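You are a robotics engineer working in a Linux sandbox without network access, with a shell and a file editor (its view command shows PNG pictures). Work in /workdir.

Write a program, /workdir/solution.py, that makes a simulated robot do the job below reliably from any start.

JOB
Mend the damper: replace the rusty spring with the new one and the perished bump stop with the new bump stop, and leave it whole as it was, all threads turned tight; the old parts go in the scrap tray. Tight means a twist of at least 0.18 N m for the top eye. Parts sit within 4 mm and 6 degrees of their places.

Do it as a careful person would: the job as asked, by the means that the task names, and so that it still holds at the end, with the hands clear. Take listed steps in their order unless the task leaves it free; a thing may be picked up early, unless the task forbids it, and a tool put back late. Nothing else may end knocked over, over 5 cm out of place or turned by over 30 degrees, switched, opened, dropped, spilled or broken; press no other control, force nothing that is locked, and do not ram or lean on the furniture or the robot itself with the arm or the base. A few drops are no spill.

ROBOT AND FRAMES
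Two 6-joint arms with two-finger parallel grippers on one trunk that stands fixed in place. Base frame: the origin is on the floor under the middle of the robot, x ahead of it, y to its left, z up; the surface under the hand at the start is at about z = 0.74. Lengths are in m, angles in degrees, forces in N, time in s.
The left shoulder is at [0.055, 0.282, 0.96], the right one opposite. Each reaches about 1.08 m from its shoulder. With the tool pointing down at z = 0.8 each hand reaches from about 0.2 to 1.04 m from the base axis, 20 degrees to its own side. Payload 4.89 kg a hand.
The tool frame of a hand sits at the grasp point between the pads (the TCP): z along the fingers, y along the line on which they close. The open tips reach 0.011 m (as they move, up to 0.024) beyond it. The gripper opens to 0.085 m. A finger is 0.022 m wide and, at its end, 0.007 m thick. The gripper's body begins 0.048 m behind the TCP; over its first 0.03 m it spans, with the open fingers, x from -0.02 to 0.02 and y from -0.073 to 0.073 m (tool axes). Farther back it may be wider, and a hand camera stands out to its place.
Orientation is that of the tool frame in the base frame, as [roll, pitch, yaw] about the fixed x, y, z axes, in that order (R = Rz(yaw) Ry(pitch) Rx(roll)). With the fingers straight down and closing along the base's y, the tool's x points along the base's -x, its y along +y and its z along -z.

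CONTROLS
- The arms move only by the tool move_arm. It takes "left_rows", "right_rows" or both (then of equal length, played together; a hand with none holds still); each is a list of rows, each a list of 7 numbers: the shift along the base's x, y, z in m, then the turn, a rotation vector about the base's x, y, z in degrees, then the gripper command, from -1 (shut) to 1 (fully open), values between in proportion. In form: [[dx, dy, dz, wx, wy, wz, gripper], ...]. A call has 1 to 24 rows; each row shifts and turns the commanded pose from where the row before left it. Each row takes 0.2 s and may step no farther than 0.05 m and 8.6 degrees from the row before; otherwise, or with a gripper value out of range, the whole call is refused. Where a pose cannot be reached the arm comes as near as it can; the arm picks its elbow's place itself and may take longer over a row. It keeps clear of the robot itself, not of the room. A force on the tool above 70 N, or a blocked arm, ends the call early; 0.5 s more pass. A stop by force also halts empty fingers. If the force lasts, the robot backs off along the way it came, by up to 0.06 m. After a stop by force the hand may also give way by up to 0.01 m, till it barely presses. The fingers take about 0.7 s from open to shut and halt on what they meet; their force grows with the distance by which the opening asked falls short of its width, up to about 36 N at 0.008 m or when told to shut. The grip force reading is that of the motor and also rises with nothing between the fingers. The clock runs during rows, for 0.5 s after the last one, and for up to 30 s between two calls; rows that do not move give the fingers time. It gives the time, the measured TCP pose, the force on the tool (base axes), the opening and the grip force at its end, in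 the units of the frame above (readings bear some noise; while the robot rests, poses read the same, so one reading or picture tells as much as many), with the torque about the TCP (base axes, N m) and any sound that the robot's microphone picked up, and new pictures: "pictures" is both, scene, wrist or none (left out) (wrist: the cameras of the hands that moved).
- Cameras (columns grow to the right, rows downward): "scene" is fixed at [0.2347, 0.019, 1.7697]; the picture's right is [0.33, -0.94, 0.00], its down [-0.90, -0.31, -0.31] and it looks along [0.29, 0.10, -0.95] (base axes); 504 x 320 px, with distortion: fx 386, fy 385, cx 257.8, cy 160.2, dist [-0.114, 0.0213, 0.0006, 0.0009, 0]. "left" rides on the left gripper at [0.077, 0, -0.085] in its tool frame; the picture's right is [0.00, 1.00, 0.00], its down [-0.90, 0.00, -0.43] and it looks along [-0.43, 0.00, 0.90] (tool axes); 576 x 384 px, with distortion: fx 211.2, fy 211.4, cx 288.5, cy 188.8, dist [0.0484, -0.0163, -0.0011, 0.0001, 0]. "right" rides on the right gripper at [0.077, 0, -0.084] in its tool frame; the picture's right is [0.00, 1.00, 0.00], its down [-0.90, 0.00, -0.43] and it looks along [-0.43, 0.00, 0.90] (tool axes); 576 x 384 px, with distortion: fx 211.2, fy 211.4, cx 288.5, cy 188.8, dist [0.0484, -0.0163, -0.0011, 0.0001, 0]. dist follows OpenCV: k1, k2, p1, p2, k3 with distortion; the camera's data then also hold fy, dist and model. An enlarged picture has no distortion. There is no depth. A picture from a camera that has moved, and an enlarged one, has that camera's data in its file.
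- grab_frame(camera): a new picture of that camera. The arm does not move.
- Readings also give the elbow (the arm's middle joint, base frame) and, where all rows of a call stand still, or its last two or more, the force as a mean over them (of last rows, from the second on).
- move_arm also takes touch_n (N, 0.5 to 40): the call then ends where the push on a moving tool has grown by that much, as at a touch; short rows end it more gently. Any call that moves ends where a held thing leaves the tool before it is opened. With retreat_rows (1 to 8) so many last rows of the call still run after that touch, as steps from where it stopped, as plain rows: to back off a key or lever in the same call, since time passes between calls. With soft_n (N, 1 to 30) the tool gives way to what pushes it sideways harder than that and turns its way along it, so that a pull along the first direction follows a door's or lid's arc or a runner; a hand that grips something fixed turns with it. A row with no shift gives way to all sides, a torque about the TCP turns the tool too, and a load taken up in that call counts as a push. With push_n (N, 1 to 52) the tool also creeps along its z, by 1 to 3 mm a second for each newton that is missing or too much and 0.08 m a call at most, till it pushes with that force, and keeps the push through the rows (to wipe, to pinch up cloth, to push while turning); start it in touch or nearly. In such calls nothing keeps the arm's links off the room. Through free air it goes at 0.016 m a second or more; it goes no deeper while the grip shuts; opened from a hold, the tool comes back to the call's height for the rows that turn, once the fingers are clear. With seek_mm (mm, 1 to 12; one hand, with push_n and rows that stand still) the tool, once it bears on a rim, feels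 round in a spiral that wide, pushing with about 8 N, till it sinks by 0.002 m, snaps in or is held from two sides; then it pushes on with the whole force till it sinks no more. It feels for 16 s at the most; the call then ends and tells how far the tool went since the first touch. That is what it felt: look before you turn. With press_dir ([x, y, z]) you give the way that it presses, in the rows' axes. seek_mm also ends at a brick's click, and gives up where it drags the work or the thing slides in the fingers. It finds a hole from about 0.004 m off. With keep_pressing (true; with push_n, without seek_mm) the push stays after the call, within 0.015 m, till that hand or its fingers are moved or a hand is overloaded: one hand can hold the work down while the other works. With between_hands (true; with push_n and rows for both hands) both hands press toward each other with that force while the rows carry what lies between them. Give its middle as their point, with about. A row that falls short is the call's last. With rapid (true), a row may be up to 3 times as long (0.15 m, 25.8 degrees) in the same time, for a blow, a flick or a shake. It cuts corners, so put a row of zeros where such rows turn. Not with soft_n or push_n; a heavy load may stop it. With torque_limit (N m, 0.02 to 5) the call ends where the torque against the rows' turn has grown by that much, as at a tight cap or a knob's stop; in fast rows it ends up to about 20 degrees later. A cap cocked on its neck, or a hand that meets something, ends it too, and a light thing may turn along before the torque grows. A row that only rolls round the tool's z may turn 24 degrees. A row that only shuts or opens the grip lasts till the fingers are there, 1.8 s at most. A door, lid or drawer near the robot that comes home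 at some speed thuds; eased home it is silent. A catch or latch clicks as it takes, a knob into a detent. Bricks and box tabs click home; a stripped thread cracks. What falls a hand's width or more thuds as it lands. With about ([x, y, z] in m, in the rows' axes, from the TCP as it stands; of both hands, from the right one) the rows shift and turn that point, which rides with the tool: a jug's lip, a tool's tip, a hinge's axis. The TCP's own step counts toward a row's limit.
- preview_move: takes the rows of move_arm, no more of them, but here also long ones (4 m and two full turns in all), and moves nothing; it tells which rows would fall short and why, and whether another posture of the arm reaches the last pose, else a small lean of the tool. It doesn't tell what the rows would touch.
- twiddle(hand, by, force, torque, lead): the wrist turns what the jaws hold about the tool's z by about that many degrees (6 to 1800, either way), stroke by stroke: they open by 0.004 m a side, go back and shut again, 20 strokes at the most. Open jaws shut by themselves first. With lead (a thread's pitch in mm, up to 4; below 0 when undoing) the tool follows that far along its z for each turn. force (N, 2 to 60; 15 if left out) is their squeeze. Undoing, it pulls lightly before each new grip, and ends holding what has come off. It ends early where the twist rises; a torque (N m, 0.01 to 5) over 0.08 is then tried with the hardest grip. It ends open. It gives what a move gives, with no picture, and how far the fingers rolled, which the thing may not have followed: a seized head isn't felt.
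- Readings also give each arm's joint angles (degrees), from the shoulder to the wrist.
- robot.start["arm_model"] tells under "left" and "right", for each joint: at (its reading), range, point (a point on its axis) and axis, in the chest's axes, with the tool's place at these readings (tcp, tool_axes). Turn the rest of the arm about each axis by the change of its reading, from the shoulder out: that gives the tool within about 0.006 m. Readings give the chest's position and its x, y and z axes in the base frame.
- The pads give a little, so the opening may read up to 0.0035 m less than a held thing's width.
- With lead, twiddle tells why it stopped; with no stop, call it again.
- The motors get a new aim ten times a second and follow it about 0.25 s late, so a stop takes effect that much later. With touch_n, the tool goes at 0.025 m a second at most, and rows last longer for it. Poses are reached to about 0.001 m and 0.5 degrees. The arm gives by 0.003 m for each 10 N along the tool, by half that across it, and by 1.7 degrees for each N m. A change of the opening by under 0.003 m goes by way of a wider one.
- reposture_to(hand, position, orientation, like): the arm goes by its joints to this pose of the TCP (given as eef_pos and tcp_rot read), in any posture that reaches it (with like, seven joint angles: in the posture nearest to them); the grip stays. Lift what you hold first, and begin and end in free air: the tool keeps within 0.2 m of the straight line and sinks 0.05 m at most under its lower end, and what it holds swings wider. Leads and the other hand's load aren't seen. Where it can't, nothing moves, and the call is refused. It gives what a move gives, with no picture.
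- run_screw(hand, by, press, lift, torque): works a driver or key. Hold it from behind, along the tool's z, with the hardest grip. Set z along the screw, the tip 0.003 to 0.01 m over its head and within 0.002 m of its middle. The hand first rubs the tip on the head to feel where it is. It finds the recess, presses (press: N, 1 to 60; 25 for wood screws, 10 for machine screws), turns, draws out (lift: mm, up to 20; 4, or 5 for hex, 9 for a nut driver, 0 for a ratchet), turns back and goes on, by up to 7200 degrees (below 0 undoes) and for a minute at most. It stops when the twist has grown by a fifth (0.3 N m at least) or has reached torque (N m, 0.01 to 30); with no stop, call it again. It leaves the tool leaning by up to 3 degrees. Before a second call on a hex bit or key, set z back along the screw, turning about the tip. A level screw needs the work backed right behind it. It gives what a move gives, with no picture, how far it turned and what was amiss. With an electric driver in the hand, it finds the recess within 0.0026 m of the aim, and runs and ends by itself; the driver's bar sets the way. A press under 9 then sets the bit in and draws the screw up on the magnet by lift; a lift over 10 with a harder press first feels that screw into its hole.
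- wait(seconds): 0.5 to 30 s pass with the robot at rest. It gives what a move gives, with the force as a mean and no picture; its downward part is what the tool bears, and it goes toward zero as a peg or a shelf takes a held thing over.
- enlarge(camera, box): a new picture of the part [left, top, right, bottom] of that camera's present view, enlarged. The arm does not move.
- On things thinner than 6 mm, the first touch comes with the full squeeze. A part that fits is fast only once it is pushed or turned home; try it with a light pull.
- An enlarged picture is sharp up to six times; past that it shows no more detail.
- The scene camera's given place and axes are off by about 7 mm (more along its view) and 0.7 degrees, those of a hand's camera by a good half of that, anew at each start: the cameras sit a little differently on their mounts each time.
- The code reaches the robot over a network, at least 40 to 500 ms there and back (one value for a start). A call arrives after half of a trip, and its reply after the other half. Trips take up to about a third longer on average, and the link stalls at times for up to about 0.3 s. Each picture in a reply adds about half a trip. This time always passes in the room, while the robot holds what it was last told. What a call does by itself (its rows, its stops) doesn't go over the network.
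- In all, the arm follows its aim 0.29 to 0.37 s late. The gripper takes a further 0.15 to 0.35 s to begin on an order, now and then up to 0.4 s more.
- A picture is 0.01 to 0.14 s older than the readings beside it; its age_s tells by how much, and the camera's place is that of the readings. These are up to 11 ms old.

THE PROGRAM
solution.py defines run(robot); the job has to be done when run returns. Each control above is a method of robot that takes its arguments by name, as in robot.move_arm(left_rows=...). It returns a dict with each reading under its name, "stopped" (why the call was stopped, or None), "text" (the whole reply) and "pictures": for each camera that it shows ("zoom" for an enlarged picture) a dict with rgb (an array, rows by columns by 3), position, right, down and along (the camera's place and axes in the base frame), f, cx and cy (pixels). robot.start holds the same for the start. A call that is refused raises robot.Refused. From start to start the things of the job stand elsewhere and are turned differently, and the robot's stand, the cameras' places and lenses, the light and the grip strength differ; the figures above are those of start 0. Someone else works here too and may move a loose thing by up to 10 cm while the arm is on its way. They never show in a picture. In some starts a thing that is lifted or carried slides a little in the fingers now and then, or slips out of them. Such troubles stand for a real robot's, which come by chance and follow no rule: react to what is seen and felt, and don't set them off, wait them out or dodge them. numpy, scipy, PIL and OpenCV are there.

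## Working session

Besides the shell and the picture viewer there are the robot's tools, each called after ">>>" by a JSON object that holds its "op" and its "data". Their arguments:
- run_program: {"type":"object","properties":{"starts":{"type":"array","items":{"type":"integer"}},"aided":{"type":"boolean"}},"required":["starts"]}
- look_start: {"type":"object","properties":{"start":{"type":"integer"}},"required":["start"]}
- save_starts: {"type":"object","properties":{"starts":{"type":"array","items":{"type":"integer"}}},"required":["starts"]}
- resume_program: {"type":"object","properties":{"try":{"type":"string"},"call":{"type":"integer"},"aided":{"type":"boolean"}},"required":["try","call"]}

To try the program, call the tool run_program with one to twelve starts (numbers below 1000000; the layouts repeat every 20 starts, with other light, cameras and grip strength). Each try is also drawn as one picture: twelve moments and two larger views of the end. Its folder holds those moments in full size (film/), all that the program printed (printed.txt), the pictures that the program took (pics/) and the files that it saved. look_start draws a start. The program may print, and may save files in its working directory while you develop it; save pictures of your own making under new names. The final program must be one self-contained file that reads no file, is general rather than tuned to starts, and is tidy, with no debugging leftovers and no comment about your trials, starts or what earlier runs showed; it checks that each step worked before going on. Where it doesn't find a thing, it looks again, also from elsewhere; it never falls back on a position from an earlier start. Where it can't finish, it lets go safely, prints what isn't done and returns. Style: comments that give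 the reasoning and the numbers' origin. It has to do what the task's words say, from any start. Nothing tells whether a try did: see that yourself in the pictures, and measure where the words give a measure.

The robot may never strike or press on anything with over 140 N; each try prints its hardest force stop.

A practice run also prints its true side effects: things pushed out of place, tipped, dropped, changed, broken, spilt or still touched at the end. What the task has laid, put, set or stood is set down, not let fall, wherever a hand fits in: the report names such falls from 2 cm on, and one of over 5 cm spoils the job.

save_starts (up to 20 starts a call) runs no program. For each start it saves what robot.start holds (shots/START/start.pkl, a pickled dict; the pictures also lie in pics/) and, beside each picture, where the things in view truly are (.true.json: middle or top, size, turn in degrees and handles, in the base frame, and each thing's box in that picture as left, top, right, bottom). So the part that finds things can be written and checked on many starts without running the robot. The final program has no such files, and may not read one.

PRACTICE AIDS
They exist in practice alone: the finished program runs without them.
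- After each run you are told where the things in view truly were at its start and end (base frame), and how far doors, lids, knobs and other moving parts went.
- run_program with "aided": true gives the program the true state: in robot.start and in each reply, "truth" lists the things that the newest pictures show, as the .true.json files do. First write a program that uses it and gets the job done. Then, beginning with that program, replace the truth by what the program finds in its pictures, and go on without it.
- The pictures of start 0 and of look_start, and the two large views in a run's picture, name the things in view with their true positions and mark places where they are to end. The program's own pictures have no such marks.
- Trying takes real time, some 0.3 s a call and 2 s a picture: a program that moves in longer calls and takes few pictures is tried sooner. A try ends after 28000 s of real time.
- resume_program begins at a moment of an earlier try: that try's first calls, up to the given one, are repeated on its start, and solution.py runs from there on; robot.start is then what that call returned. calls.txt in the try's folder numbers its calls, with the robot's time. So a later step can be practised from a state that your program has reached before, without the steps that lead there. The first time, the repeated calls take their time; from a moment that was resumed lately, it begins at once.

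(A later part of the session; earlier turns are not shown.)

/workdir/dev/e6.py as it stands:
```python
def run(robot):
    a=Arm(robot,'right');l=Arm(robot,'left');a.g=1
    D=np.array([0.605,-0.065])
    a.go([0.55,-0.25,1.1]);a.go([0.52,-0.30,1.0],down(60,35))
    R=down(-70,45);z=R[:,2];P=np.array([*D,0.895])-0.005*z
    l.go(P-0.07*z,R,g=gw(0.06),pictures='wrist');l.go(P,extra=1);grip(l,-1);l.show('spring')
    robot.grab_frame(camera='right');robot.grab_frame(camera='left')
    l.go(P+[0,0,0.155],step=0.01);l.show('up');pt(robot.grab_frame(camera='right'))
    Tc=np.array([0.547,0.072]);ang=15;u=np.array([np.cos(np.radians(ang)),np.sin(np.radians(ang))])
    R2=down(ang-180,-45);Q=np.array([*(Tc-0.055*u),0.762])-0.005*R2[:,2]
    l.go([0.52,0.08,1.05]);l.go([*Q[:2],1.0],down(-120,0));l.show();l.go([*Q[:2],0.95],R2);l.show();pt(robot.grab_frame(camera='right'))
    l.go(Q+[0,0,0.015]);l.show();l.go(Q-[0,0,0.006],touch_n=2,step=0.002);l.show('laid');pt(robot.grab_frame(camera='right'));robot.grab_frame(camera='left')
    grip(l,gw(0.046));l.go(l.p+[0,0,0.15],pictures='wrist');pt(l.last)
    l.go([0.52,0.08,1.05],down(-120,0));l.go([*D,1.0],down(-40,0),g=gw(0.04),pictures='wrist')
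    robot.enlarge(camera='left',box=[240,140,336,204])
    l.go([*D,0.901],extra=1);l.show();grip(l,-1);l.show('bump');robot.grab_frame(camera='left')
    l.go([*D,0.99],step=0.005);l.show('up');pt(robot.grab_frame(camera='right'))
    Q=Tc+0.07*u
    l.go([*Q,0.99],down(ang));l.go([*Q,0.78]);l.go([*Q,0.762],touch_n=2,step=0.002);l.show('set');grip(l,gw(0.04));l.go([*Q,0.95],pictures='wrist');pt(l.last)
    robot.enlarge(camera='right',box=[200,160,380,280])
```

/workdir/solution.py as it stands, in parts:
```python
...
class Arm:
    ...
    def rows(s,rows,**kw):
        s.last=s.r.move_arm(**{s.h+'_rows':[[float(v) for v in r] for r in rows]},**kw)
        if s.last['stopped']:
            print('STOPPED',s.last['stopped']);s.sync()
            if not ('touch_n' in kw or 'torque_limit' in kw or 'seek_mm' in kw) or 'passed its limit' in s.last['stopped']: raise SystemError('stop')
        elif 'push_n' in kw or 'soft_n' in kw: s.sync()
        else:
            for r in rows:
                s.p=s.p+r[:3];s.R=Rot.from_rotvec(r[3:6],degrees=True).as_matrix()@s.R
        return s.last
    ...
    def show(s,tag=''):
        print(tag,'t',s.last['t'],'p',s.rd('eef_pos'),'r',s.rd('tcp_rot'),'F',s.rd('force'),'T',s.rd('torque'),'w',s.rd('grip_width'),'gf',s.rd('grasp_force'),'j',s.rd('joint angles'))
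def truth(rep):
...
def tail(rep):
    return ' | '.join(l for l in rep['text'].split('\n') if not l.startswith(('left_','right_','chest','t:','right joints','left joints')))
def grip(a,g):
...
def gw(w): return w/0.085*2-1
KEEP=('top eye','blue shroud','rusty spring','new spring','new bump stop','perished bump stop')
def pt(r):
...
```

```bash
cd /workdir; df -h . | tail -1
cat > dev/aided1.py <<'E'
import numpy as np, cv2, pickle
from scipy.spatial.transform import Rotation as Rot
def rotm(rpy): return Rot.from_euler('xyz',rpy,degrees=True).as_matrix()
def down(yaw=0,tilt=0):
    return (Rot.from_euler('z',yaw,degrees=True)*Rot.from_euler('y',-tilt,degrees=True)).as_matrix()@np.diag([-1.,1,-1])
def unit(a): return np.array([np.cos(np.radians(a)),np.sin(np.radians(a))])
def gw(w): return min(1,w/0.085*2-1)
class Stop(Exception): pass
LOG=[]
class Hand:
    def __init__(s,robot,side):
        s.r=robot;s.h=side;s.last=robot.start;s.g=1.0;s.yaw=0.;s.tilt=0.;s.sync()
    def sync(s): s.p=np.array(s.rd('eef_pos'));s.R=rotm(s.rd('tcp_rot'))
    def rd(s,k): return s.last[s.h+'_'+k]
    def rows(s,rows,**kw):
        s.last=s.r.move_arm(**{s.h+'_rows':[[float(v) for v in r] for r in rows]},**kw)
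        t=tail(s.last)
        if t and 'as was asked' not in t: print('  >>',s.last['t'],t)
        if s.last['stopped'] or 'push_n' in kw:
            s.sync()
            if s.last['stopped'] and ('left the tool' in s.last['stopped'] or 'passed its limit' in s.last['stopped']): raise Stop(s.last['stopped'])
        else:
            for r in rows: s.p=s.p+r[:3];s.R=Rot.from_rotvec(r[3:6],degrees=True).as_matrix()@s.R
    def go(s,p=None,yaw=None,tilt=None,w=None,step=0.04,turn=8,**kw):
        if w is not None: s.g=gw(w)
        p=s.p if p is None else np.array(p,float);yaw=s.yaw if yaw is None else yaw;tilt=s.tilt if tilt is None else tilt
        d=p-s.p;n=int(max(1,np.ceil(np.linalg.norm(d)/step),np.ceil(np.hypot(yaw-s.yaw,tilt-s.tilt)/turn)))
        rows=[];R=s.R
        for k in range(1,n+1):
            Rk=down(s.yaw+(yaw-s.yaw)*k/n,s.tilt+(tilt-s.tilt)*k/n)
            rows.append([*(d/n),*Rot.from_matrix(Rk@R.T).as_rotvec(degrees=True),s.g]);R=Rk
        s.yaw,s.tilt=yaw,tilt
        while rows:
            s.rows(rows[:24],**kw);rows=rows[24:]
            if s.last['stopped']:return True
    def settle(s,p,n=3):
        for i in range(n):
            e=np.array(p)-s.rd('eef_pos')
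            if np.abs(e).max()<0.0005:break
            s.rows([[*(0.7*e),0,0,0,s.g]])
    def grip(s,w): s.g=gw(w);s.rows([[0]*6+[s.g]])
    def z(s,z,**kw): return s.go([*s.p[:2],z],**kw)
    def show(s,tag=''): print(tag,'t',s.last['t'],'p',s.rd('eef_pos'),'r',s.rd('tcp_rot'),'F',s.rd('force'),'T',s.rd('torque'),'w',s.rd('grip_width'),'gf',s.rd('grasp_force'))
    def look(s,tag,box=None,other=None):
        r=s.r.enlarge(camera=s.h,box=box) if box else s.r.grab_frame(camera=s.h)
        pic=dict(r['pictures']['zoom' if box else s.h]);pic['rgb']=cv2.imencode('.png',pic['rgb'])[1]
        LOG.append(dict(tag=tag,hand=s.h,pic=pic,truth=r.get('truth'),p=s.rd('eef_pos'),r=s.rd('tcp_rot'),w=s.rd('grip_width'),other=other and (other.rd('eef_pos'),other.rd('tcp_rot'))))
        for t in r.get('truth') or []:
            if t['name'] in KNOWN and 'centre' in t and t['name']!=HELD[0] and np.linalg.norm(np.subtract(t['centre'],KNOWN[t['name']]['centre']))>0.004: print('  MOVED',tag,t['name'],KNOWN[t['name']]['centre'],t['centre'],t['yaw'],t['tilt'])
            if 'centre' in t and t['name'] not in('head nut','rubber bush','hollow dowel','wheel bearing'):KNOWN[t['name']]=t
        return r
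KNOWN={};HELD=[None]
def tail(rep):
    return ' | '.join(l for l in rep['text'].split('\n') if not l.startswith(('left_','right_','chest','t:','right joints','left joints')))
def inhand(a,name,tag):
    a.look('held '+name+' '+tag);t=KNOWN[name]
    print('  inhand',name,tag,a.last['t'],(1000*rotm(a.rd('tcp_rot')).T@(np.array(t['centre'])-a.rd('eef_pos'))).round(1),'tilt',t['tilt'],'w',a.rd('grip_width'),'z',a.rd('eef_pos')[2])
def job(robot):
    rng=np.random.default_rng(0)
    a=Hand(robot,'right');l=Hand(robot,'left')
    for t in robot.start['truth']:
        if 'centre' in t and t['name'] not in('head nut','rubber bush','hollow dowel','wheel bearing'):KNOWN[t['name']]=t
    D=np.array(KNOWN['top eye']['centre'][:2])
    LH=[0.42,0.36,1.15];RH=[0.42,-0.36,1.15]
    def xy(n): return np.array(KNOWN[n]['centre'][:2])
    def calib(h,sg):
        for dx,dy,z,yaw,tilt in((-.04,0,1.13,0,0),(-.06,.08,1.05,-10,20),(-.04,.05,1.06,-65,0),(-.05,0,1.05,0,-18),(-.04,-.06,1.06,65,0),(-.06,-.1,1.05,10,20)):
            h.go([D[0]+dx,D[1]+dy*sg,z],yaw*sg,tilt);h.look('cal')
    a.go(RH);calib(l,-1);l.go(LH,0,0);calib(a,1)
    for yaw in(0,90):
        a.go([*(D+0.077*unit(yaw)),1.02],yaw,0);a.look('eye top');a.look('eye top zoom',[216,40,360,136])
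    a.go([*D,1.02],-90);a.look('eye');a.go(w=0.045);a.z(0.975)
    z=0.967
    for i in range(12):
        a.go([*D,z],-90,turn=22.5);a.settle([*D,z]);a.grip(0)
        if i==0:
            for k in range(6): a.go(yaw=a.yaw+4);print('  loosen',a.rd('torque')[2])
        a.go(a.p+[0,0,0.000625],90,turn=22.5);z+=0.000625
        if i>=6:
            z0=a.rd('eef_pos')[2];a.z(a.p[2]+0.003);print('  pull',i,round(a.rd('eef_pos')[2]-z0,4),a.rd('force'))
            if a.rd('eef_pos')[2]-z0>0.0018:break
            a.z(a.p[2]-0.003)
        a.grip(0.045);a.go(yaw=-90,turn=22.5)
    used=[]
    def spot():
        best=None
        for x in np.arange(-0.2,0.08,0.01):
            for y in np.arange(-0.24,0.0,0.01):
                q=D+[x,y];T=KNOWN['scrap tray']
                c=min([np.linalg.norm(q-o)-r for o,r in[(D,0.05),(xy('new spring'),0.03),(xy('new bump stop'),0.0)]+[(u,0.0) for u in used]])
                sc=min(c,0.09)-0.1*np.linalg.norm(q-D)
                if q[0]>0.38 and (best is None or sc>best[0]):best=(sc,q)
        used.append(best[1]);return best[1]
    def park(name,below,w,clear):
        HELD[0]=name;inhand(a,name,'gripped');a.z(clear,step=0.01);inhand(a,name,'lifted');q=spot()
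        a.go([*q,clear],0);a.z(0.74+below+0.015);inhand(a,name,'low');a.z(0.74+below-0.005,touch_n=2,step=0.003);a.show('parked')
        a.grip(w+0.02);a.z(1.0);a.look('parked '+name);HELD[0]=None;print('  at',KNOWN[name]['centre'],KNOWN[name]['tilt'])
    park('top eye',0.036,0.018,1.0)
    def take(h,z,w):
        h.go([*D,1.0],w=w+0.02);h.look('stack');h.z(z+0.012);h.z(z,step=0.006);h.settle([*D,z]);h.grip(0)
    take(a,0.92,0.044);park('blue shroud',0.066,0.044,1.025)
    take(a,0.9443,0.036);park('spring guide',0.0325,0.036,0.99)
    a.go([D[0]-0.1,D[1]-0.28,1.1])
    l.go([*(xy('scrap tray')+[0.03,0]),1.05],0,0);l.look('tray')
    R=down(-70,45);P=np.array([*D,0.895])-0.005*R[:,2]
    l.go(P-0.07*R[:,2]+[0,0,0.06],-70,45,w=0.06);l.go(P-0.07*R[:,2]);l.look('stack');l.go(P,step=0.02);l.settle(P);l.grip(0);HELD[0]='rusty spring';inhand(l,HELD[0],'gripped')
    l.z(1.055,step=0.01);inhand(l,HELD[0],'lifted')
    def tray():
        T=KNOWN['scrap tray'];return np.array(T['centre'][:2]),T['yaw']+90
    Tc,ang=tray();Q=np.array([*(Tc-0.055*unit(ang)),0.762])-0.005*down(ang-180,-45)[:,2]
    l.go([*Q[:2],1.05]);l.go([*Q[:2],1.0],-120,0);l.go([*Q[:2],0.9],ang-180,-45);inhand(l,HELD[0],'turned')
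    Tc,ang=tray();Q=np.array([*(Tc-0.055*unit(ang)),0.762])-0.005*down(ang-180,-45)[:,2]
    l.go([*Q[:2],0.85],ang-180);l.z(Q[2]+0.015);inhand(l,HELD[0],'low');l.z(Q[2]-0.006,touch_n=2,step=0.003);l.show('laid');l.grip(0.046);l.z(0.95);l.look('laid');HELD[0]=None
    l.go([*l.p[:2],1.02],-40,0);take(l,0.903,0.022);HELD[0]='perished bump stop';inhand(l,HELD[0],'gripped');l.z(0.985,step=0.006);inhand(l,HELD[0],'lifted')
    Tc,ang=tray();l.go([*(Tc+0.07*unit(ang)),0.985],ang);l.z(0.79);inhand(l,HELD[0],'low');l.z(0.762,touch_n=2,step=0.003);l.grip(0.04);l.z(1.0);l.look('scrapped');HELD[0]=None
    l.go([D[0],D[1]+0.17,1.02],-90,45,w=0.085);l.go([D[0],D[1]+0.14,0.97]);l.look('side empty',[200,170,380,290])
    def pick(name,z,w,top):
        for k in range(4):
            q=xy(name);yaw=0
            obs=[(D,0.94)]+([(xy('new spring'),0.858)] if name=='new bump stop' else [])
            for o,h in obs:
                if np.linalg.norm(o-q)<0.125:
                    yaw=np.degrees(np.arctan2(*(o-q)[::-1]))
            yaw=float(np.clip(yaw,-140,170))
            if name=='top eye': yaw=(KNOWN[name]['yaw']+90)%180-90
            a.go([*q,1.0],yaw,0,w=w+0.03);a.look('high '+name)
            if np.linalg.norm(xy(name)-q)>0.004:continue
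            a.z(top+0.06);a.look('near '+name);a.look('near zoom '+name,[180,100,396,244])
            if np.linalg.norm(xy(name)-q)>0.004:a.z(1.0);continue
            a.z(z,step=0.01);a.look('at '+name)
            if np.linalg.norm(xy(name)-q)>0.004:a.z(1.0);continue
            break
        a.settle([*q,z]);a.grip(0);HELD[0]=name;inhand(a,name,'gripped');a.z(z+0.04,step=0.02);inhand(a,name,'lifted')
    def put(name,z0,z1,w,yaw=0):
        a.z(z0+0.02);a.go([*a.p[:2],z0+0.02],yaw);a.go([*D,z0+0.02]);a.z(z0);inhand(a,name,'over');l.look('side '+name,[200,170,380,290],a)
        off=np.array(KNOWN[name]['centre'][:2])-a.rd('eef_pos')[:2];err=0.002*unit(rng.uniform(0,360))
        a.settle([*(D-off+err),z0])
        if a.z(z1-0.003,touch_n=3,step=0.005) and a.rd('eef_pos')[2]>z1+0.002:
            a.show('rim');a.rows([[0]*6+[-1]]*3,push_n=8,seek_mm=5);a.show('seek');a.z(z1-0.003,touch_n=3,step=0.005)
        a.show('put');inhand(a,name,'put')
        if name!='top eye':a.grip(w+0.016);a.z(1.0);a.look('stack '+name);l.look('side done '+name,[200,190,380,310]);HELD[0]=None;print('  at',KNOWN[name]['centre'],KNOWN[name]['tilt'])
    pick('new bump stop',0.768,0.022,0.76);put('new bump stop',0.975,0.903,0.022)
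    pick('new spring',0.85,0.036,0.858);put('new spring',1.057,0.912,0.036)
    pick('spring guide',0.7723,0.036,0.757);put('spring guide',0.979,0.9443,0.036)
    pick('blue shroud',0.806,0.044,0.818);put('blue shroud',1.013,0.92,0.044)
    pick('top eye',0.776,0.018,0.782);put('top eye',0.983,0.9722,0.018,125)
    z=0.972
    for i in range(9):
        a.rows([[0,0,0,0,0,-15,-1]]*12,push_n=4,torque_limit=0.1);a.show('turn');a.yaw=(a.rd('tcp_rot')[2]+360)%360-180;z-=0.000625
        if a.last['stopped']:break
        a.grip(0.045);a.go(yaw=a.yaw+180,turn=22.5);a.go([*D,z],125);a.settle([*D,z]);a.grip(0)
    for i in range(25):
        a.go(yaw=a.yaw-3);print('  tight',round(a.yaw,1),a.rd('torque')[2])
        if a.rd('torque')[2]>0.4:break
    a.grip(0.045);a.z(1.05);a.look('end');l.look('side end',[200,190,380,310])
def run(robot):
    try: job(robot)
    except Stop as e:
        print('STOP',e,HELD)
        for h in('left','right'):
            hh=Hand(robot,h);hh.last=robot.wait(seconds=2);hh.show(h);hh.look('after stop')
        robot.grab_frame(camera='scene');print(KNOWN[HELD[0]] if HELD[0] else None)
    finally: pickle.dump(LOG,open('log.pkl','wb'))
E
cp dev/aided1.py solution.py
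```

```text
/dev/vda        252G  1.5G   80G   2% /
```

>>> {"op": "run_program", "data": {"starts": [1,2,4,5], "aided": true}}

```text
start 1: the program ran to its end; ended at 580 s after 410 calls; force stops 0; side effects: none; picture: runs/013_start1/film.png
truly, at the start (base frame, m): new bump stop middle [0.45, -0.007, 0.75], turned -125.0 degrees; new spring middle [0.658, -0.013, 0.799], turned -31.0 degrees; blue shroud middle [0.555, -0.065, 0.893], turned -90.0 degrees; top eye middle [0.555, -0.065, 0.952], turned -90.0 degrees; rusty spring middle [0.555, -0.065, 0.861], turned -90.0 degrees; scrap top [0.524, 0.112, 0.744], turned -87.0 degrees; plug cap middle [0.555, 0.3, 0.764], turned -90.0 degrees; head nut middle [0.49, 0.29, 0.749], turned -90.0 degrees; scrap tray middle [0.524, 0.112, 0.755], turned -87.0 degrees; reed valve middle [0.635, 0.335, 0.771], turned -90.0 degrees
truly, at the end (base frame, m): new bump stop middle [0.555, -0.065, 0.885], turned -98.0 degrees; new spring middle [0.555, -0.065, 0.861], turned 106.0 degrees; spring guide middle [0.555, -0.065, 0.92], turned -68.0 degrees; blue shroud middle [0.556, -0.066, 0.893], turned -83.0 degrees; top eye middle [0.555, -0.065, 0.952], turned -79.0 degrees; rusty spring middle [0.502, 0.112, 0.761], turned 92.0 degrees; perished bump stop middle [0.594, 0.114, 0.754], turned -71.0 degrees; scrap top [0.524, 0.112, 0.744], turned -87.0 degrees; scrap tray middle [0.524, 0.112, 0.755], turned -87.0 degrees; plug cap middle [0.555, 0.3, 0.764], turned -90.0 degrees; head nut middle [0.49, 0.29, 0.749], turned -90.0 degrees; reed valve middle [0.635, 0.335, 0.771], turned -90.0 degrees; head nut middle [0.49, 0.34, 0.749], turned -90.0 degrees; damper leaflet middle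 [0.814, -0.151, 0.873], turned -87.0 degrees; hollow dowel middle [0.555, 0.365, 0.748], turned -90.0 degrees; spark plug middle [0.635, 0.405, 0.794], turned -90.0 degrees
 0 w 0.044 z 0.8055
  inhand blue shroud lifted 427.3 [-1.   0.3 27. ] tilt 0 w 0.044 z 0.848
  inhand blue shroud over 433.7 [-0.5 -0.2 26.4] tilt 0 w 0.044 z 1.0134
rim t 438.9 p [0.5548, -0.0666, 0.9268] r [179.9, 0.1, -179.9] F [-0.5, 0.9, 0.3] T [-0.01, 0.02, 0.02] w 0.044 gf 39.2
  >> 441.4 the right tool went since the first touch: [-0.0001, -0.0001, -0.0066] | stopped in row 3 (right hand): it sank and bears again, or is held from two sides; the commanded pose is now the measured one
seek t 441.4 p [0.5554, -0.0656, 0.9194] r [-179.9, 0.1, -179.9] F [-0.3, -0.2, 1.7] T [0.03, 0.04, -0.01] w 0.044 gf 39.2
put t 442.4 p [0.5555, -0.0655, 0.9194] r [180.0, 0.1, -179.9] F [-0.7, -0.6, 2.4] T [0.05, 0.03, -0.01] w 0.044 gf 39.8
  inhand blue shroud put 442.4 [-0.5 -0.5 26.4] tilt 0 w 0.044 z 0.9194
  at [0.556, -0.066, 0.893] 0
  inhand top eye gripped 457.9 [ 0.7 -0.3 14.7] tilt 0 w 0.018 z 0.7757
  inhand top eye lifted 459.5 [ 0.6 -0.2 15.1] tilt 0 w 0.018 z 0.8161
  inhand top eye over 468.0 [ 0.3 -0.2 14.9] tilt 0 w 0.018 z 0.9859
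put t 473.1 p [0.5549, -0.0648, 0.9725] r [179.9, 0.3, -55.2] F [-1.0, 4.9, -0.8] T [0.0, 0.0, 0.01] w 0.018 gf 40.0
  inhand top eye put 473.1 [ 0.3  0.  15.5] tilt 0 w 0.018 z 0.9725
turn t 476.5 p [0.5551, -0.0651, 0.9716] r [179.9, 0.2, 124.9] F [-1.9, 4.0, 1.5] T [-0.05, 0.05, 0.03] w 0.018 gf 39.8
turn t 490.4 p [0.5548, -0.0644, 0.9701] r [179.9, -0.2, 124.9] F [0.9, -0.4, 2.5] T [0.01, 0.01, 0.03] w 0.0179 gf 39.9
turn t 503.6 p [0.5552, -0.0651, 0.9697] r [-180.0, 0.0, 124.8] F [0.2, 0.2, 2.9] T [-0.01, -0.01, 0.05] w 0.0181 gf 40.1
turn t 516.2 p [0.5552, -0.065, 0.9698] r [180.0, 0.2, 125.3] F [0.9, -0.5, 3.5] T [0.02, 0.01, 0.03] w 0.0179 gf 40.3
turn t 528.4 p [0.5552, -0.0652, 0.9689] r [179.9, -0.1, 124.8] F [-0.4, 1.0, 4.8] T [-0.03, 0.0, 0.02] w 0.0181 gf 39.8
turn t 541.2 p [0.5549, -0.0653, 0.9676] r [-179.9, 0.1, 125.0] F [0.2, -0.8, 2.9] T [0.02, 0.03, -0.01] w 0.018 gf 39.7
turn t 552.5 p [0.5551, -0.0651, 0.9681] r [-179.8, -0.1, 125.1] F [-0.5, -0.4, 4.6] T [-0.03, 0.02, 0.04] w 0.0179 gf 39.8
  >> 565.8 stopped in row 12 (right hand): the torque grew by the amount asked; the commanded pose is now the measured one
turn t 565.8 p [0.5549, -0.0652, 0.9676] r [179.8, 0.0, 126.3] F [1.1, 0.3, 0.4] T [0.0, 0.0, -0.1] w 0.0179 gf 39.8
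  tight -56.7 0.12
  tight -59.7 0.13
  tight -62.7 -0.02
  tight -65.7 0.24
  tight -68.7 0.26
  tight -71.7 0.25
  tight -74.7 0.34
  tight -77.7 0.33
  tight -80.7 0.43

start 2: the program ran to its end; ended at 515 s after 397 calls; force stops 0; side effects: none; picture: runs/013_start2/film.png
truly, at the start (base frame, m): new bump stop middle [0.473, -0.261, 0.75], turned -21.0 degrees; new spring middle [0.495, -0.149, 0.799], turned 111.0 degrees; blue shroud middle [0.605, -0.065, 0.893], turned -90.0 degrees; top eye middle [0.605, -0.065, 0.952], turned -90.0 degrees; rusty spring middle [0.605, -0.065, 0.861], turned -90.0 degrees; scrap top [0.547, 0.072, 0.744], turned -75.0 degrees
truly, at the end (base frame, m): new spring middle [0.606, -0.065, 0.861], turned 108.0 degrees; spring guide middle [0.606, -0.065, 0.92], turned -86.0 degrees; blue shroud middle [0.606, -0.065, 0.893], turned -88.0 degrees; top eye middle [0.605, -0.065, 0.952], turned -76.0 degrees; rusty spring middle [0.525, 0.066, 0.761], turned 105.0 degrees; perished bump stop middle [0.615, 0.09, 0.754], turned -36.0 degrees; scrap top [0.547, 0.072, 0.744], turned -75.0 degrees; scrap tray middle [0.547, 0.072, 0.755], turned -75.0 degrees; plug cap middle [0.605, 0.3, 0.764], turned -90.0 degrees; head nut middle [0.54, 0.29, 0.749], turned -90.0 degrees; reed valve middle [0.685, 0.335, 0.771], turned -90.0 degrees; head nut middle [0.54, 0.34, 0.749], turned -90.0 degrees; damper leaflet middle [0.875, -0.144, 0.873], turned -98.0 degrees; hollow dowel middle [0.605, 0.365, 0.748], turned -90.0 degrees; spark plug middle [0.685, 0.405, 0.794], turned -90.0 degrees; head nut middle [0.54, 0.39, 0.749], turned -90.0 degrees
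0.3 27. ] tilt 0 w 0.0447 z 0.806
  inhand blue shroud lifted 375.7 [ 0.6  0.3 27.3] tilt 0 w 0.0447 z 0.8463
  inhand blue shroud over 380.9 [ 0.2 -0.  27.8] tilt 0 w 0.0447 z 1.0128
rim t 388.3 p [0.6076, -0.0645, 0.9295] r [179.9, 0.2, -179.9] F [-0.3, 0.1, -0.9] T [0.0, 0.03, -0.01] w 0.0447 gf 36.9
  >> 392.9 the right tool went since the first touch: [-0.0015, -0.0009, -0.008] | stopped in row 3 (right hand): it sank and bears again, or is held from two sides; the commanded pose is now the measured one
seek t 392.9 p [0.6063, -0.0653, 0.9203] r [179.9, 0.2, -179.9] F [0.0, 0.3, 1.7] T [-0.02, -0.01, 0.02] w 0.0447 gf 37.3
put t 393.9 p [0.6063, -0.0652, 0.9203] r [179.9, 0.2, -179.9] F [-0.6, 0.3, -0.9] T [-0.03, 0.0, 0.01] w 0.0447 gf 37.4
  inhand blue shroud put 393.9 [ 0.4  0.2 27.3] tilt 0 w 0.0447 z 0.9203
  at [0.606, -0.065, 0.893] 0
  inhand top eye gripped 406.4 [-0.1  0.3 15. ] tilt 0 w 0.0181 z 0.776
  inhand top eye lifted 407.7 [ 0.5 -0.1 14.8] tilt 0 w 0.0181 z 0.8148
  inhand top eye over 415.8 [-0.2  0.7 15.6] tilt 0 w 0.0181 z 0.9836
put t 418.4 p [0.6052, -0.0655, 0.9722] r [-179.9, 0.2, -55.0] F [-1.6, 2.3, 0.9] T [0.04, 0.03, -0.01] w 0.0181 gf 37.6
  inhand top eye put 418.4 [-0.5 -0.1 15.2] tilt 0 w 0.0181 z 0.9722
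turn t 421.6 p [0.6047, -0.0647, 0.9716] r [-179.9, 0.0, 125.3] F [-4.1, 3.3, 2.1] T [-0.11, -0.03, 0.03] w 0.0181 gf 37.8
turn t 434.5 p [0.6051, -0.0651, 0.9708] r [179.9, 0.2, 124.5] F [-1.4, 0.0, 5.0] T [0.02, 0.04, 0.06] w 0.0179 gf 38.0
turn t 446.8 p [0.6047, -0.0644, 0.97] r [179.8, -0.1, 125.1] F [0.0, 2.2, 2.0] T [-0.05, 0.01, 0.02] w 0.0179 gf 38.2
turn t 457.7 p [0.6049, -0.0649, 0.9689] r [180.0, 0.0, 125.1] F [-1.0, -0.2, 4.1] T [-0.02, 0.04, 0.02] w 0.018 gf 38.0
turn t 469.1 p [0.6049, -0.0649, 0.9691] r [-179.9, 0.0, 124.8] F [-1.7, 3.2, 4.9] T [0.01, 0.0, 0.03] w 0.0181 gf 37.7
turn t 481.0 p [0.6051, -0.0654, 0.9683] r [179.9, 0.1, 125.2] F [-0.6, -2.1, 2.9] T [0.04, 0.04, 0.03] w 0.0182 gf 37.7
turn t 492.8 p [0.605, -0.065, 0.9672] r [-180.0, 0.1, 124.8] F [-0.1, -1.4, 3.1] T [0.03, 0.02, 0.04] w 0.0178 gf 37.7
  >> 504.0 stopped in row 12 (right hand): the torque grew by the amount asked; the commanded pose is now the measured one
turn t 504.0 p [0.6053, -0.0652, 0.967] r [-180.0, 0.0, 126.8] F [0.5, 0.4, 0.6] T [0.03, 0.02, -0.05] w 0.0181 gf 37.9
  tight -56.2 0.1
  tight -59.2 0.1
  tight -62.2 0.17
  tight -65.2 0.1
  tight -68.2 0.21
  tight -71.2 0.35
  tight -74.2 0.33
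  tight -77.2 0.44

start 4: the program ran to its end; ended at 512 s after 385 calls; force stops 0; side effects: none; picture: runs/013_start4/film.png
truly, at the start (base frame, m): new bump stop middle [0.48, -0.027, 0.75], turned -72.0 degrees; new spring middle [0.585, -0.181, 0.799], turned 180.0 degrees; blue shroud middle [0.555, 0.035, 0.893], turned -90.0 degrees; top eye middle [0.555, 0.035, 0.952], turned -90.0 degrees; rusty spring middle [0.555, 0.035, 0.861], turned -90.0 degrees; scrap top [0.526, 0.168, 0.744], turned -61.0 degrees
truly, at the end (base frame, m): new spring middle [0.555, 0.034, 0.861], turned 180.0 degrees; blue shroud middle [0.556, 0.035, 0.893], turned -79.0 degrees; top eye middle [0.555, 0.035, 0.952], turned -77.0 degrees; rusty spring middle [0.507, 0.157, 0.761], turned 119.0 degrees; perished bump stop middle [0.586, 0.203, 0.754], turned -21.0 degrees; scrap top [0.526, 0.168, 0.744], turned -61.0 degrees; scrap tray middle [0.526, 0.168, 0.755], turned -61.0 degrees; plug cap middle [0.555, 0.4, 0.764], turned -90.0 degrees; head nut middle [0.49, 0.39, 0.749], turned -90.0 degrees; damper leaflet middle [0.837, 0.098, 0.873], turned -78.0 degrees; reed valve middle [0.635, 0.435, 0.771], turned -90.0 degrees; head nut middle [0.49, 0.44, 0.749], turned -90.0 degrees; hollow dowel middle [0.555, 0.465, 0.748], turned -90.0 degrees; spark plug middle [0.635, 0.505, 0.794], turned -90.0 degrees; head nut middle [0.49, 0.49, 0.749], turned -90.0 degrees; hollow dowel middle [0.555, 0.525, 0.748], turned -90.0 degrees
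0 w 0.0432 z 0.8463
  inhand blue shroud over 371.5 [ 0.9 -0.2 27.3] tilt 0 w 0.0432 z 1.0133
rim t 379.3 p [0.557, 0.0353, 0.9273] r [179.9, -0.1, 179.8] F [-1.5, -1.0, 0.4] T [0.0, -0.05, 0.0] w 0.0432 gf 36.7
  >> 382.3 the right tool went since the first touch: [-0.0005, -0.0003, -0.0073] | stopped in row 3 (right hand): it sank and bears again, or is held from two sides; the commanded pose is now the measured one
seek t 382.3 p [0.5568, 0.0351, 0.9199] r [-180.0, -0.1, 179.8] F [0.4, -0.2, 0.2] T [-0.02, 0.0, 0.01] w 0.0432 gf 36.4
put t 383.4 p [0.5568, 0.0351, 0.9199] r [-180.0, 0.0, 179.8] F [-0.4, 0.2, 0.0] T [-0.03, 0.05, 0.0] w 0.0432 gf 36.1
  inhand blue shroud put 383.4 [ 0.8 -0.1 26.9] tilt 0 w 0.0432 z 0.9199
  at [0.556, 0.035, 0.893] 0
  inhand top eye gripped 395.7 [ 0.1 -0.2 14.7] tilt 0 w 0.018 z 0.7757
  inhand top eye lifted 397.2 [ 0.8  0.1 14.1] tilt 0 w 0.018 z 0.8161
  inhand top eye over 405.5 [ 0.3  0.6 15.1] tilt 0 w 0.018 z 0.9831
put t 408.2 p [0.5554, 0.0348, 0.9721] r [179.8, -0.1, -55.0] F [-2.0, 0.6, -2.3] T [-0.04, 0.01, -0.05] w 0.018 gf 36.6
  inhand top eye put 408.2 [-0.4  0.2 15.1] tilt 0 w 0.018 z 0.9721
turn t 411.5 p [0.5548, 0.0351, 0.9716] r [179.9, -0.3, 125.1] F [-2.6, 2.4, 1.5] T [0.01, 0.02, 0.02] w 0.018 gf 37.0
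turn t 422.4 p [0.5547, 0.0352, 0.9703] r [-180.0, 0.4, 125.1] F [-3.7, 0.0, 4.3] T [-0.01, 0.04, 0.04] w 0.0181 gf 36.8
turn t 434.3 p [0.5549, 0.0355, 0.9702] r [180.0, 0.0, 124.7] F [-1.4, -0.8, 3.9] T [-0.02, 0.02, 0.0] w 0.018 gf 36.8
turn t 445.0 p [0.5549, 0.0349, 0.9694] r [179.9, 0.0, 125.3] F [-1.4, -0.3, 4.9] T [-0.03, 0.02, 0.0] w 0.0179 gf 37.0
turn t 455.3 p [0.5551, 0.0349, 0.9687] r [-179.9, 0.1, 124.6] F [0.1, -0.6, 2.5] T [0.01, 0.05, 0.02] w 0.0183 gf 37.0
turn t 468.1 p [0.555, 0.0351, 0.968] r [180.0, -0.1, 125.1] F [0.2, 0.3, 2.8] T [0.0, -0.03, 0.02] w 0.0181 gf 36.7
turn t 478.5 p [0.5551, 0.0348, 0.968] r [179.9, 0.0, 125.2] F [-0.6, -1.6, 3.5] T [-0.03, 0.04, 0.02] w 0.0181 gf 36.6
turn t 491.4 p [0.5548, 0.0351, 0.9676] r [-180.0, 0.0, 125.1] F [-0.5, -0.5, 4.3] T [-0.07, 0.08, 0.11] w 0.0178 gf 36.3
  >> 501.9 stopped in row 2 (right hand): the torque grew by the amount asked; the commanded pose is now the measured one
turn t 501.9 p [0.5547, 0.0351, 0.9674] r [180.0, 0.1, -57.6] F [-0.3, -0.3, -0.3] T [0.01, -0.01, -0.12] w 0.0181 gf 37.3
  tight 119.4 0.12
  tight 116.4 0.16
  tight 113.4 0.21
  tight 110.4 0.23
  tight 107.4 0.21
  tight 104.4 0.4
  tight 101.4 0.49

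start 5: the program ran to its end; ended at 580 s after 385 calls; force stops 0; side effects: none; picture: runs/013_start5/film.png
truly, at the start (base frame, m): new bump stop middle [0.748, 0.038, 0.75], turned 26.0 degrees; new spring middle [0.64, -0.194, 0.799], turned -42.0 degrees; blue shroud middle [0.655, -0.015, 0.893], turned -90.0 degrees; top eye middle [0.655, -0.015, 0.952], turned -90.0 degrees; rusty spring middle [0.655, -0.015, 0.861], turned -90.0 degrees; scrap top [0.592, 0.156, 0.744], turned -100.0 degrees; rubber bush middle [0.575, -0.355, 0.751], turned -90.0 degrees
truly, at the end (base frame, m): new bump stop middle [0.655, -0.015, 0.885], turned 144.0 degrees; new spring middle [0.655, -0.015, 0.861], turned -39.0 degrees; spring guide middle [0.655, -0.015, 0.92], turned -86.0 degrees; blue shroud middle [0.656, -0.014, 0.893], turned -88.0 degrees; top eye middle [0.655, -0.015, 0.952], turned -79.0 degrees; rusty spring middle [0.57, 0.159, 0.761], turned 80.0 degrees; perished bump stop middle [0.661, 0.145, 0.754], turned -61.0 degrees; scrap top [0.592, 0.156, 0.744], turned -100.0 degrees; scrap tray middle [0.592, 0.156, 0.755], turned -100.0 degrees; plug cap middle [0.655, 0.35, 0.764], turned -90.0 degrees; head nut middle [0.59, 0.34, 0.749], turned -90.0 degrees; reed valve middle [0.735, 0.385, 0.771], turned -90.0 degrees; head nut middle [0.59, 0.39, 0.749], turned -90.0 degrees; hollow dowel middle [0.655, 0.415, 0.748], turned -90.0 degrees; damper leaflet middle [0.952, -0.075, 0.873], turned -85.0 degrees; spark plug middle [0.735, 0.455, 0.794], turned -90.0 degrees
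0.8063
  inhand blue shroud lifted 423.1 [-0.1  0.3 27.3] tilt 0 w 0.0443 z 0.8453
  inhand blue shroud over 429.1 [ 0.4 -0.5 27.5] tilt 0 w 0.0443 z 1.0115
rim t 435.0 p [0.6577, -0.0141, 0.9657] r [-179.9, -0.2, 179.9] F [-0.4, -0.7, -0.6] T [-0.01, 0.05, 0.02] w 0.0443 gf 41.8
  >> 444.0 the right tool went since the first touch: [-0.0018, -0.0001, -0.0079] | stopped in row 3 (right hand): it sank and bears again, or is held from two sides; the commanded pose is now the measured one
seek t 444.0 p [0.6558, -0.0141, 0.9201] r [179.8, 0.1, 179.9] F [-1.0, 0.0, -0.3] T [-0.04, 0.03, -0.02] w 0.0443 gf 41.1
put t 445.2 p [0.6558, -0.0142, 0.9201] r [179.8, 0.1, 179.9] F [0.4, -0.2, 0.9] T [-0.01, 0.02, -0.01] w 0.0443 gf 42.2
  inhand blue shroud put 445.2 [-0.2  0.1 27.1] tilt 0 w 0.0443 z 0.9201
  at [0.656, -0.014, 0.893] 0
  inhand top eye gripped 458.2 [ 0.4 -0.2 15.1] tilt 0 w 0.0182 z 0.7761
  inhand top eye lifted 460.0 [ 0.2 -0.2 15.4] tilt 0 w 0.0182 z 0.8164
  inhand top eye over 468.9 [ 0.7  0.4 15.1] tilt 0 w 0.0182 z 0.9831
put t 472.3 p [0.6547, -0.0146, 0.9726] r [180.0, -0.1, -55.1] F [0.0, 0.3, 0.1] T [-0.02, 0.01, 0.05] w 0.0182 gf 41.9
  inhand top eye put 472.3 [ 0.5 -0.  15.6] tilt 0 w 0.0182 z 0.9726
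turn t 475.8 p [0.6554, -0.0155, 0.9717] r [180.0, 0.0, 125.0] F [-0.7, -0.2, 2.8] T [-0.03, 0.01, 0.0] w 0.0182 gf 41.4
turn t 489.8 p [0.6546, -0.0147, 0.9708] r [179.9, 0.0, 125.1] F [-2.9, 1.3, 5.2] T [-0.02, 0.01, 0.03] w 0.0181 gf 41.8
turn t 502.5 p [0.655, -0.015, 0.9704] r [179.9, 0.2, 124.9] F [0.6, 0.1, 3.7] T [0.0, 0.05, 0.03] w 0.0181 gf 41.4
turn t 514.5 p [0.655, -0.0148, 0.9692] r [180.0, 0.0, 125.0] F [-0.8, -0.8, 3.5] T [0.02, 0.03, 0.06] w 0.0182 gf 42.0
turn t 528.6 p [0.6552, -0.0152, 0.9693] r [-179.9, 0.0, 124.8] F [-0.8, -0.8, 3.7] T [-0.01, 0.03, 0.03] w 0.0181 gf 41.6
turn t 541.6 p [0.655, -0.0152, 0.9678] r [-179.9, -0.4, 125.1] F [-2.5, -4.2, 3.3] T [-0.01, 0.05, 0.01] w 0.018 gf 42.1
turn t 553.8 p [0.6551, -0.0153, 0.9675] r [179.9, 0.4, 125.2] F [-0.2, 0.2, 2.3] T [0.0, -0.02, 0.04] w 0.0178 gf 41.8
  >> 566.3 stopped in row 12 (right hand): the torque grew by the amount asked; the commanded pose is now the measured one
turn t 566.3 p [0.6547, -0.0146, 0.9667] r [179.9, 0.0, 126.6] F [-0.1, 0.7, 0.1] T [0.02, -0.02, -0.11] w 0.0181 gf 42.4
  tight -56.4 0.13
  tight -59.4 0.18
  tight -62.4 0.14
  tight -65.4 0.19
  tight -68.4 0.22
  tight -71.4 0.29
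  tight -74.4 0.3
  tight -77.4 0.32
  tight -80.4 0.49
```

```bash
cd /workdir; ls runs; ls runs/013*
```

```text
002_start2
003_start2
004_start2
005_start2
006_start2
007_start2
008_start2
009_start2
010_start2
011_start2
012_start2
013_start1
013_start2
013_start4
013_start5
runs/013_start1:
calls.txt
film
film.png
log.pkl
pics
printed.txt
solution.py

runs/013_start2:
calls.txt
film
film.png
log.pkl
pics
printed.txt
solution.py

runs/013_start4:
calls.txt
film
film.png
log.pkl
pics
printed.txt
solution.py

runs/013_start5:
calls.txt
film
film.png
log.pkl
pics
printed.txt
solution.py
```

```bash
cd /workdir; cat > dev/summ1.py <<'E'
import sys,re,numpy as np,os
for d in sys.argv[1:]:
    f=d+'/out.txt' if os.path.exists(d+'/out.txt') else d+'/printed.txt'
    print('==',d);ref={};L=[]
    for l in open(f):
        if 'MOVED' in l or 'STOP' in l or ('>>' in l and 'torque grew' not in l and 'sank and bears' not in l):print(l.rstrip()[:230])
        if 'loosen' in l:L.append(float(l.split()[1]))
        m=re.match(r'  inhand (.*) (\w+) ([\d.]+) \[(.*)\] tilt (\S+) w (\S+) z (\S+)',l)
        if m:
            v=np.array(m[4].split(),float)
            if m[2]=='gripped':ref[m[1]]=v
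            elif np.abs(v-ref[m[1]]).max()>1.7 or (m[1]!='rusty spring' and int(m[5])>1):print('   SLIDE',m[1],m[2],m[3],(v-ref[m[1]]).round(1),'tilt',m[5],m[6],m[7]);ref[m[1]]=v
    print('   loosen',L)
E
python3 dev/summ1.py runs/013_*
python3 - <<'E'
s=open('/workdir/dev/aided1.py').read()
s=s.replace("def run(robot):\n","def run(robot):\n    import sys;sys.stdout=open('out.txt','w',buffering=1)\n")
open('/workdir/dev/aided1.py','w').write(s)
E
cp dev/aided1.py solution.py
```

```text
== runs/013_start1
   SLIDE perished bump stop low 264.3 [ 1.9 -0.3  0.2] tilt 1 0.0214 0.7913
  >> 366.8 the right tool went since the first touch: [-0.0017, -0.0014, -0.0001]
  MOVED at blue shroud blue shroud [0.454, -0.164, 0.779] [0.508, -0.199, 0.779] -82.0 0
   loosen [-0.34, -0.27, -0.2, -0.22, -0.12, -0.08]
== runs/013_start2
  MOVED at new bump stop new bump stop [0.473, -0.261, 0.75] [0.531, -0.259, 0.75] -13.0 0
  >> 332.5 the right tool went since the first touch: [-0.0006, -0.0023, -0.0001]
   loosen [-0.32, -0.24, -0.23, -0.18, -0.14, -0.05]
== runs/013_start4
   loosen [-0.32, -0.27, -0.23, -0.15, -0.11, -0.06]
== runs/013_start5
  >> 371.9 the right tool went since the first touch: [0.0008, -0.0025, -0.0002]
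   loosen [-0.31, -0.29, -0.2, -0.22, -0.16, -0.11]
```

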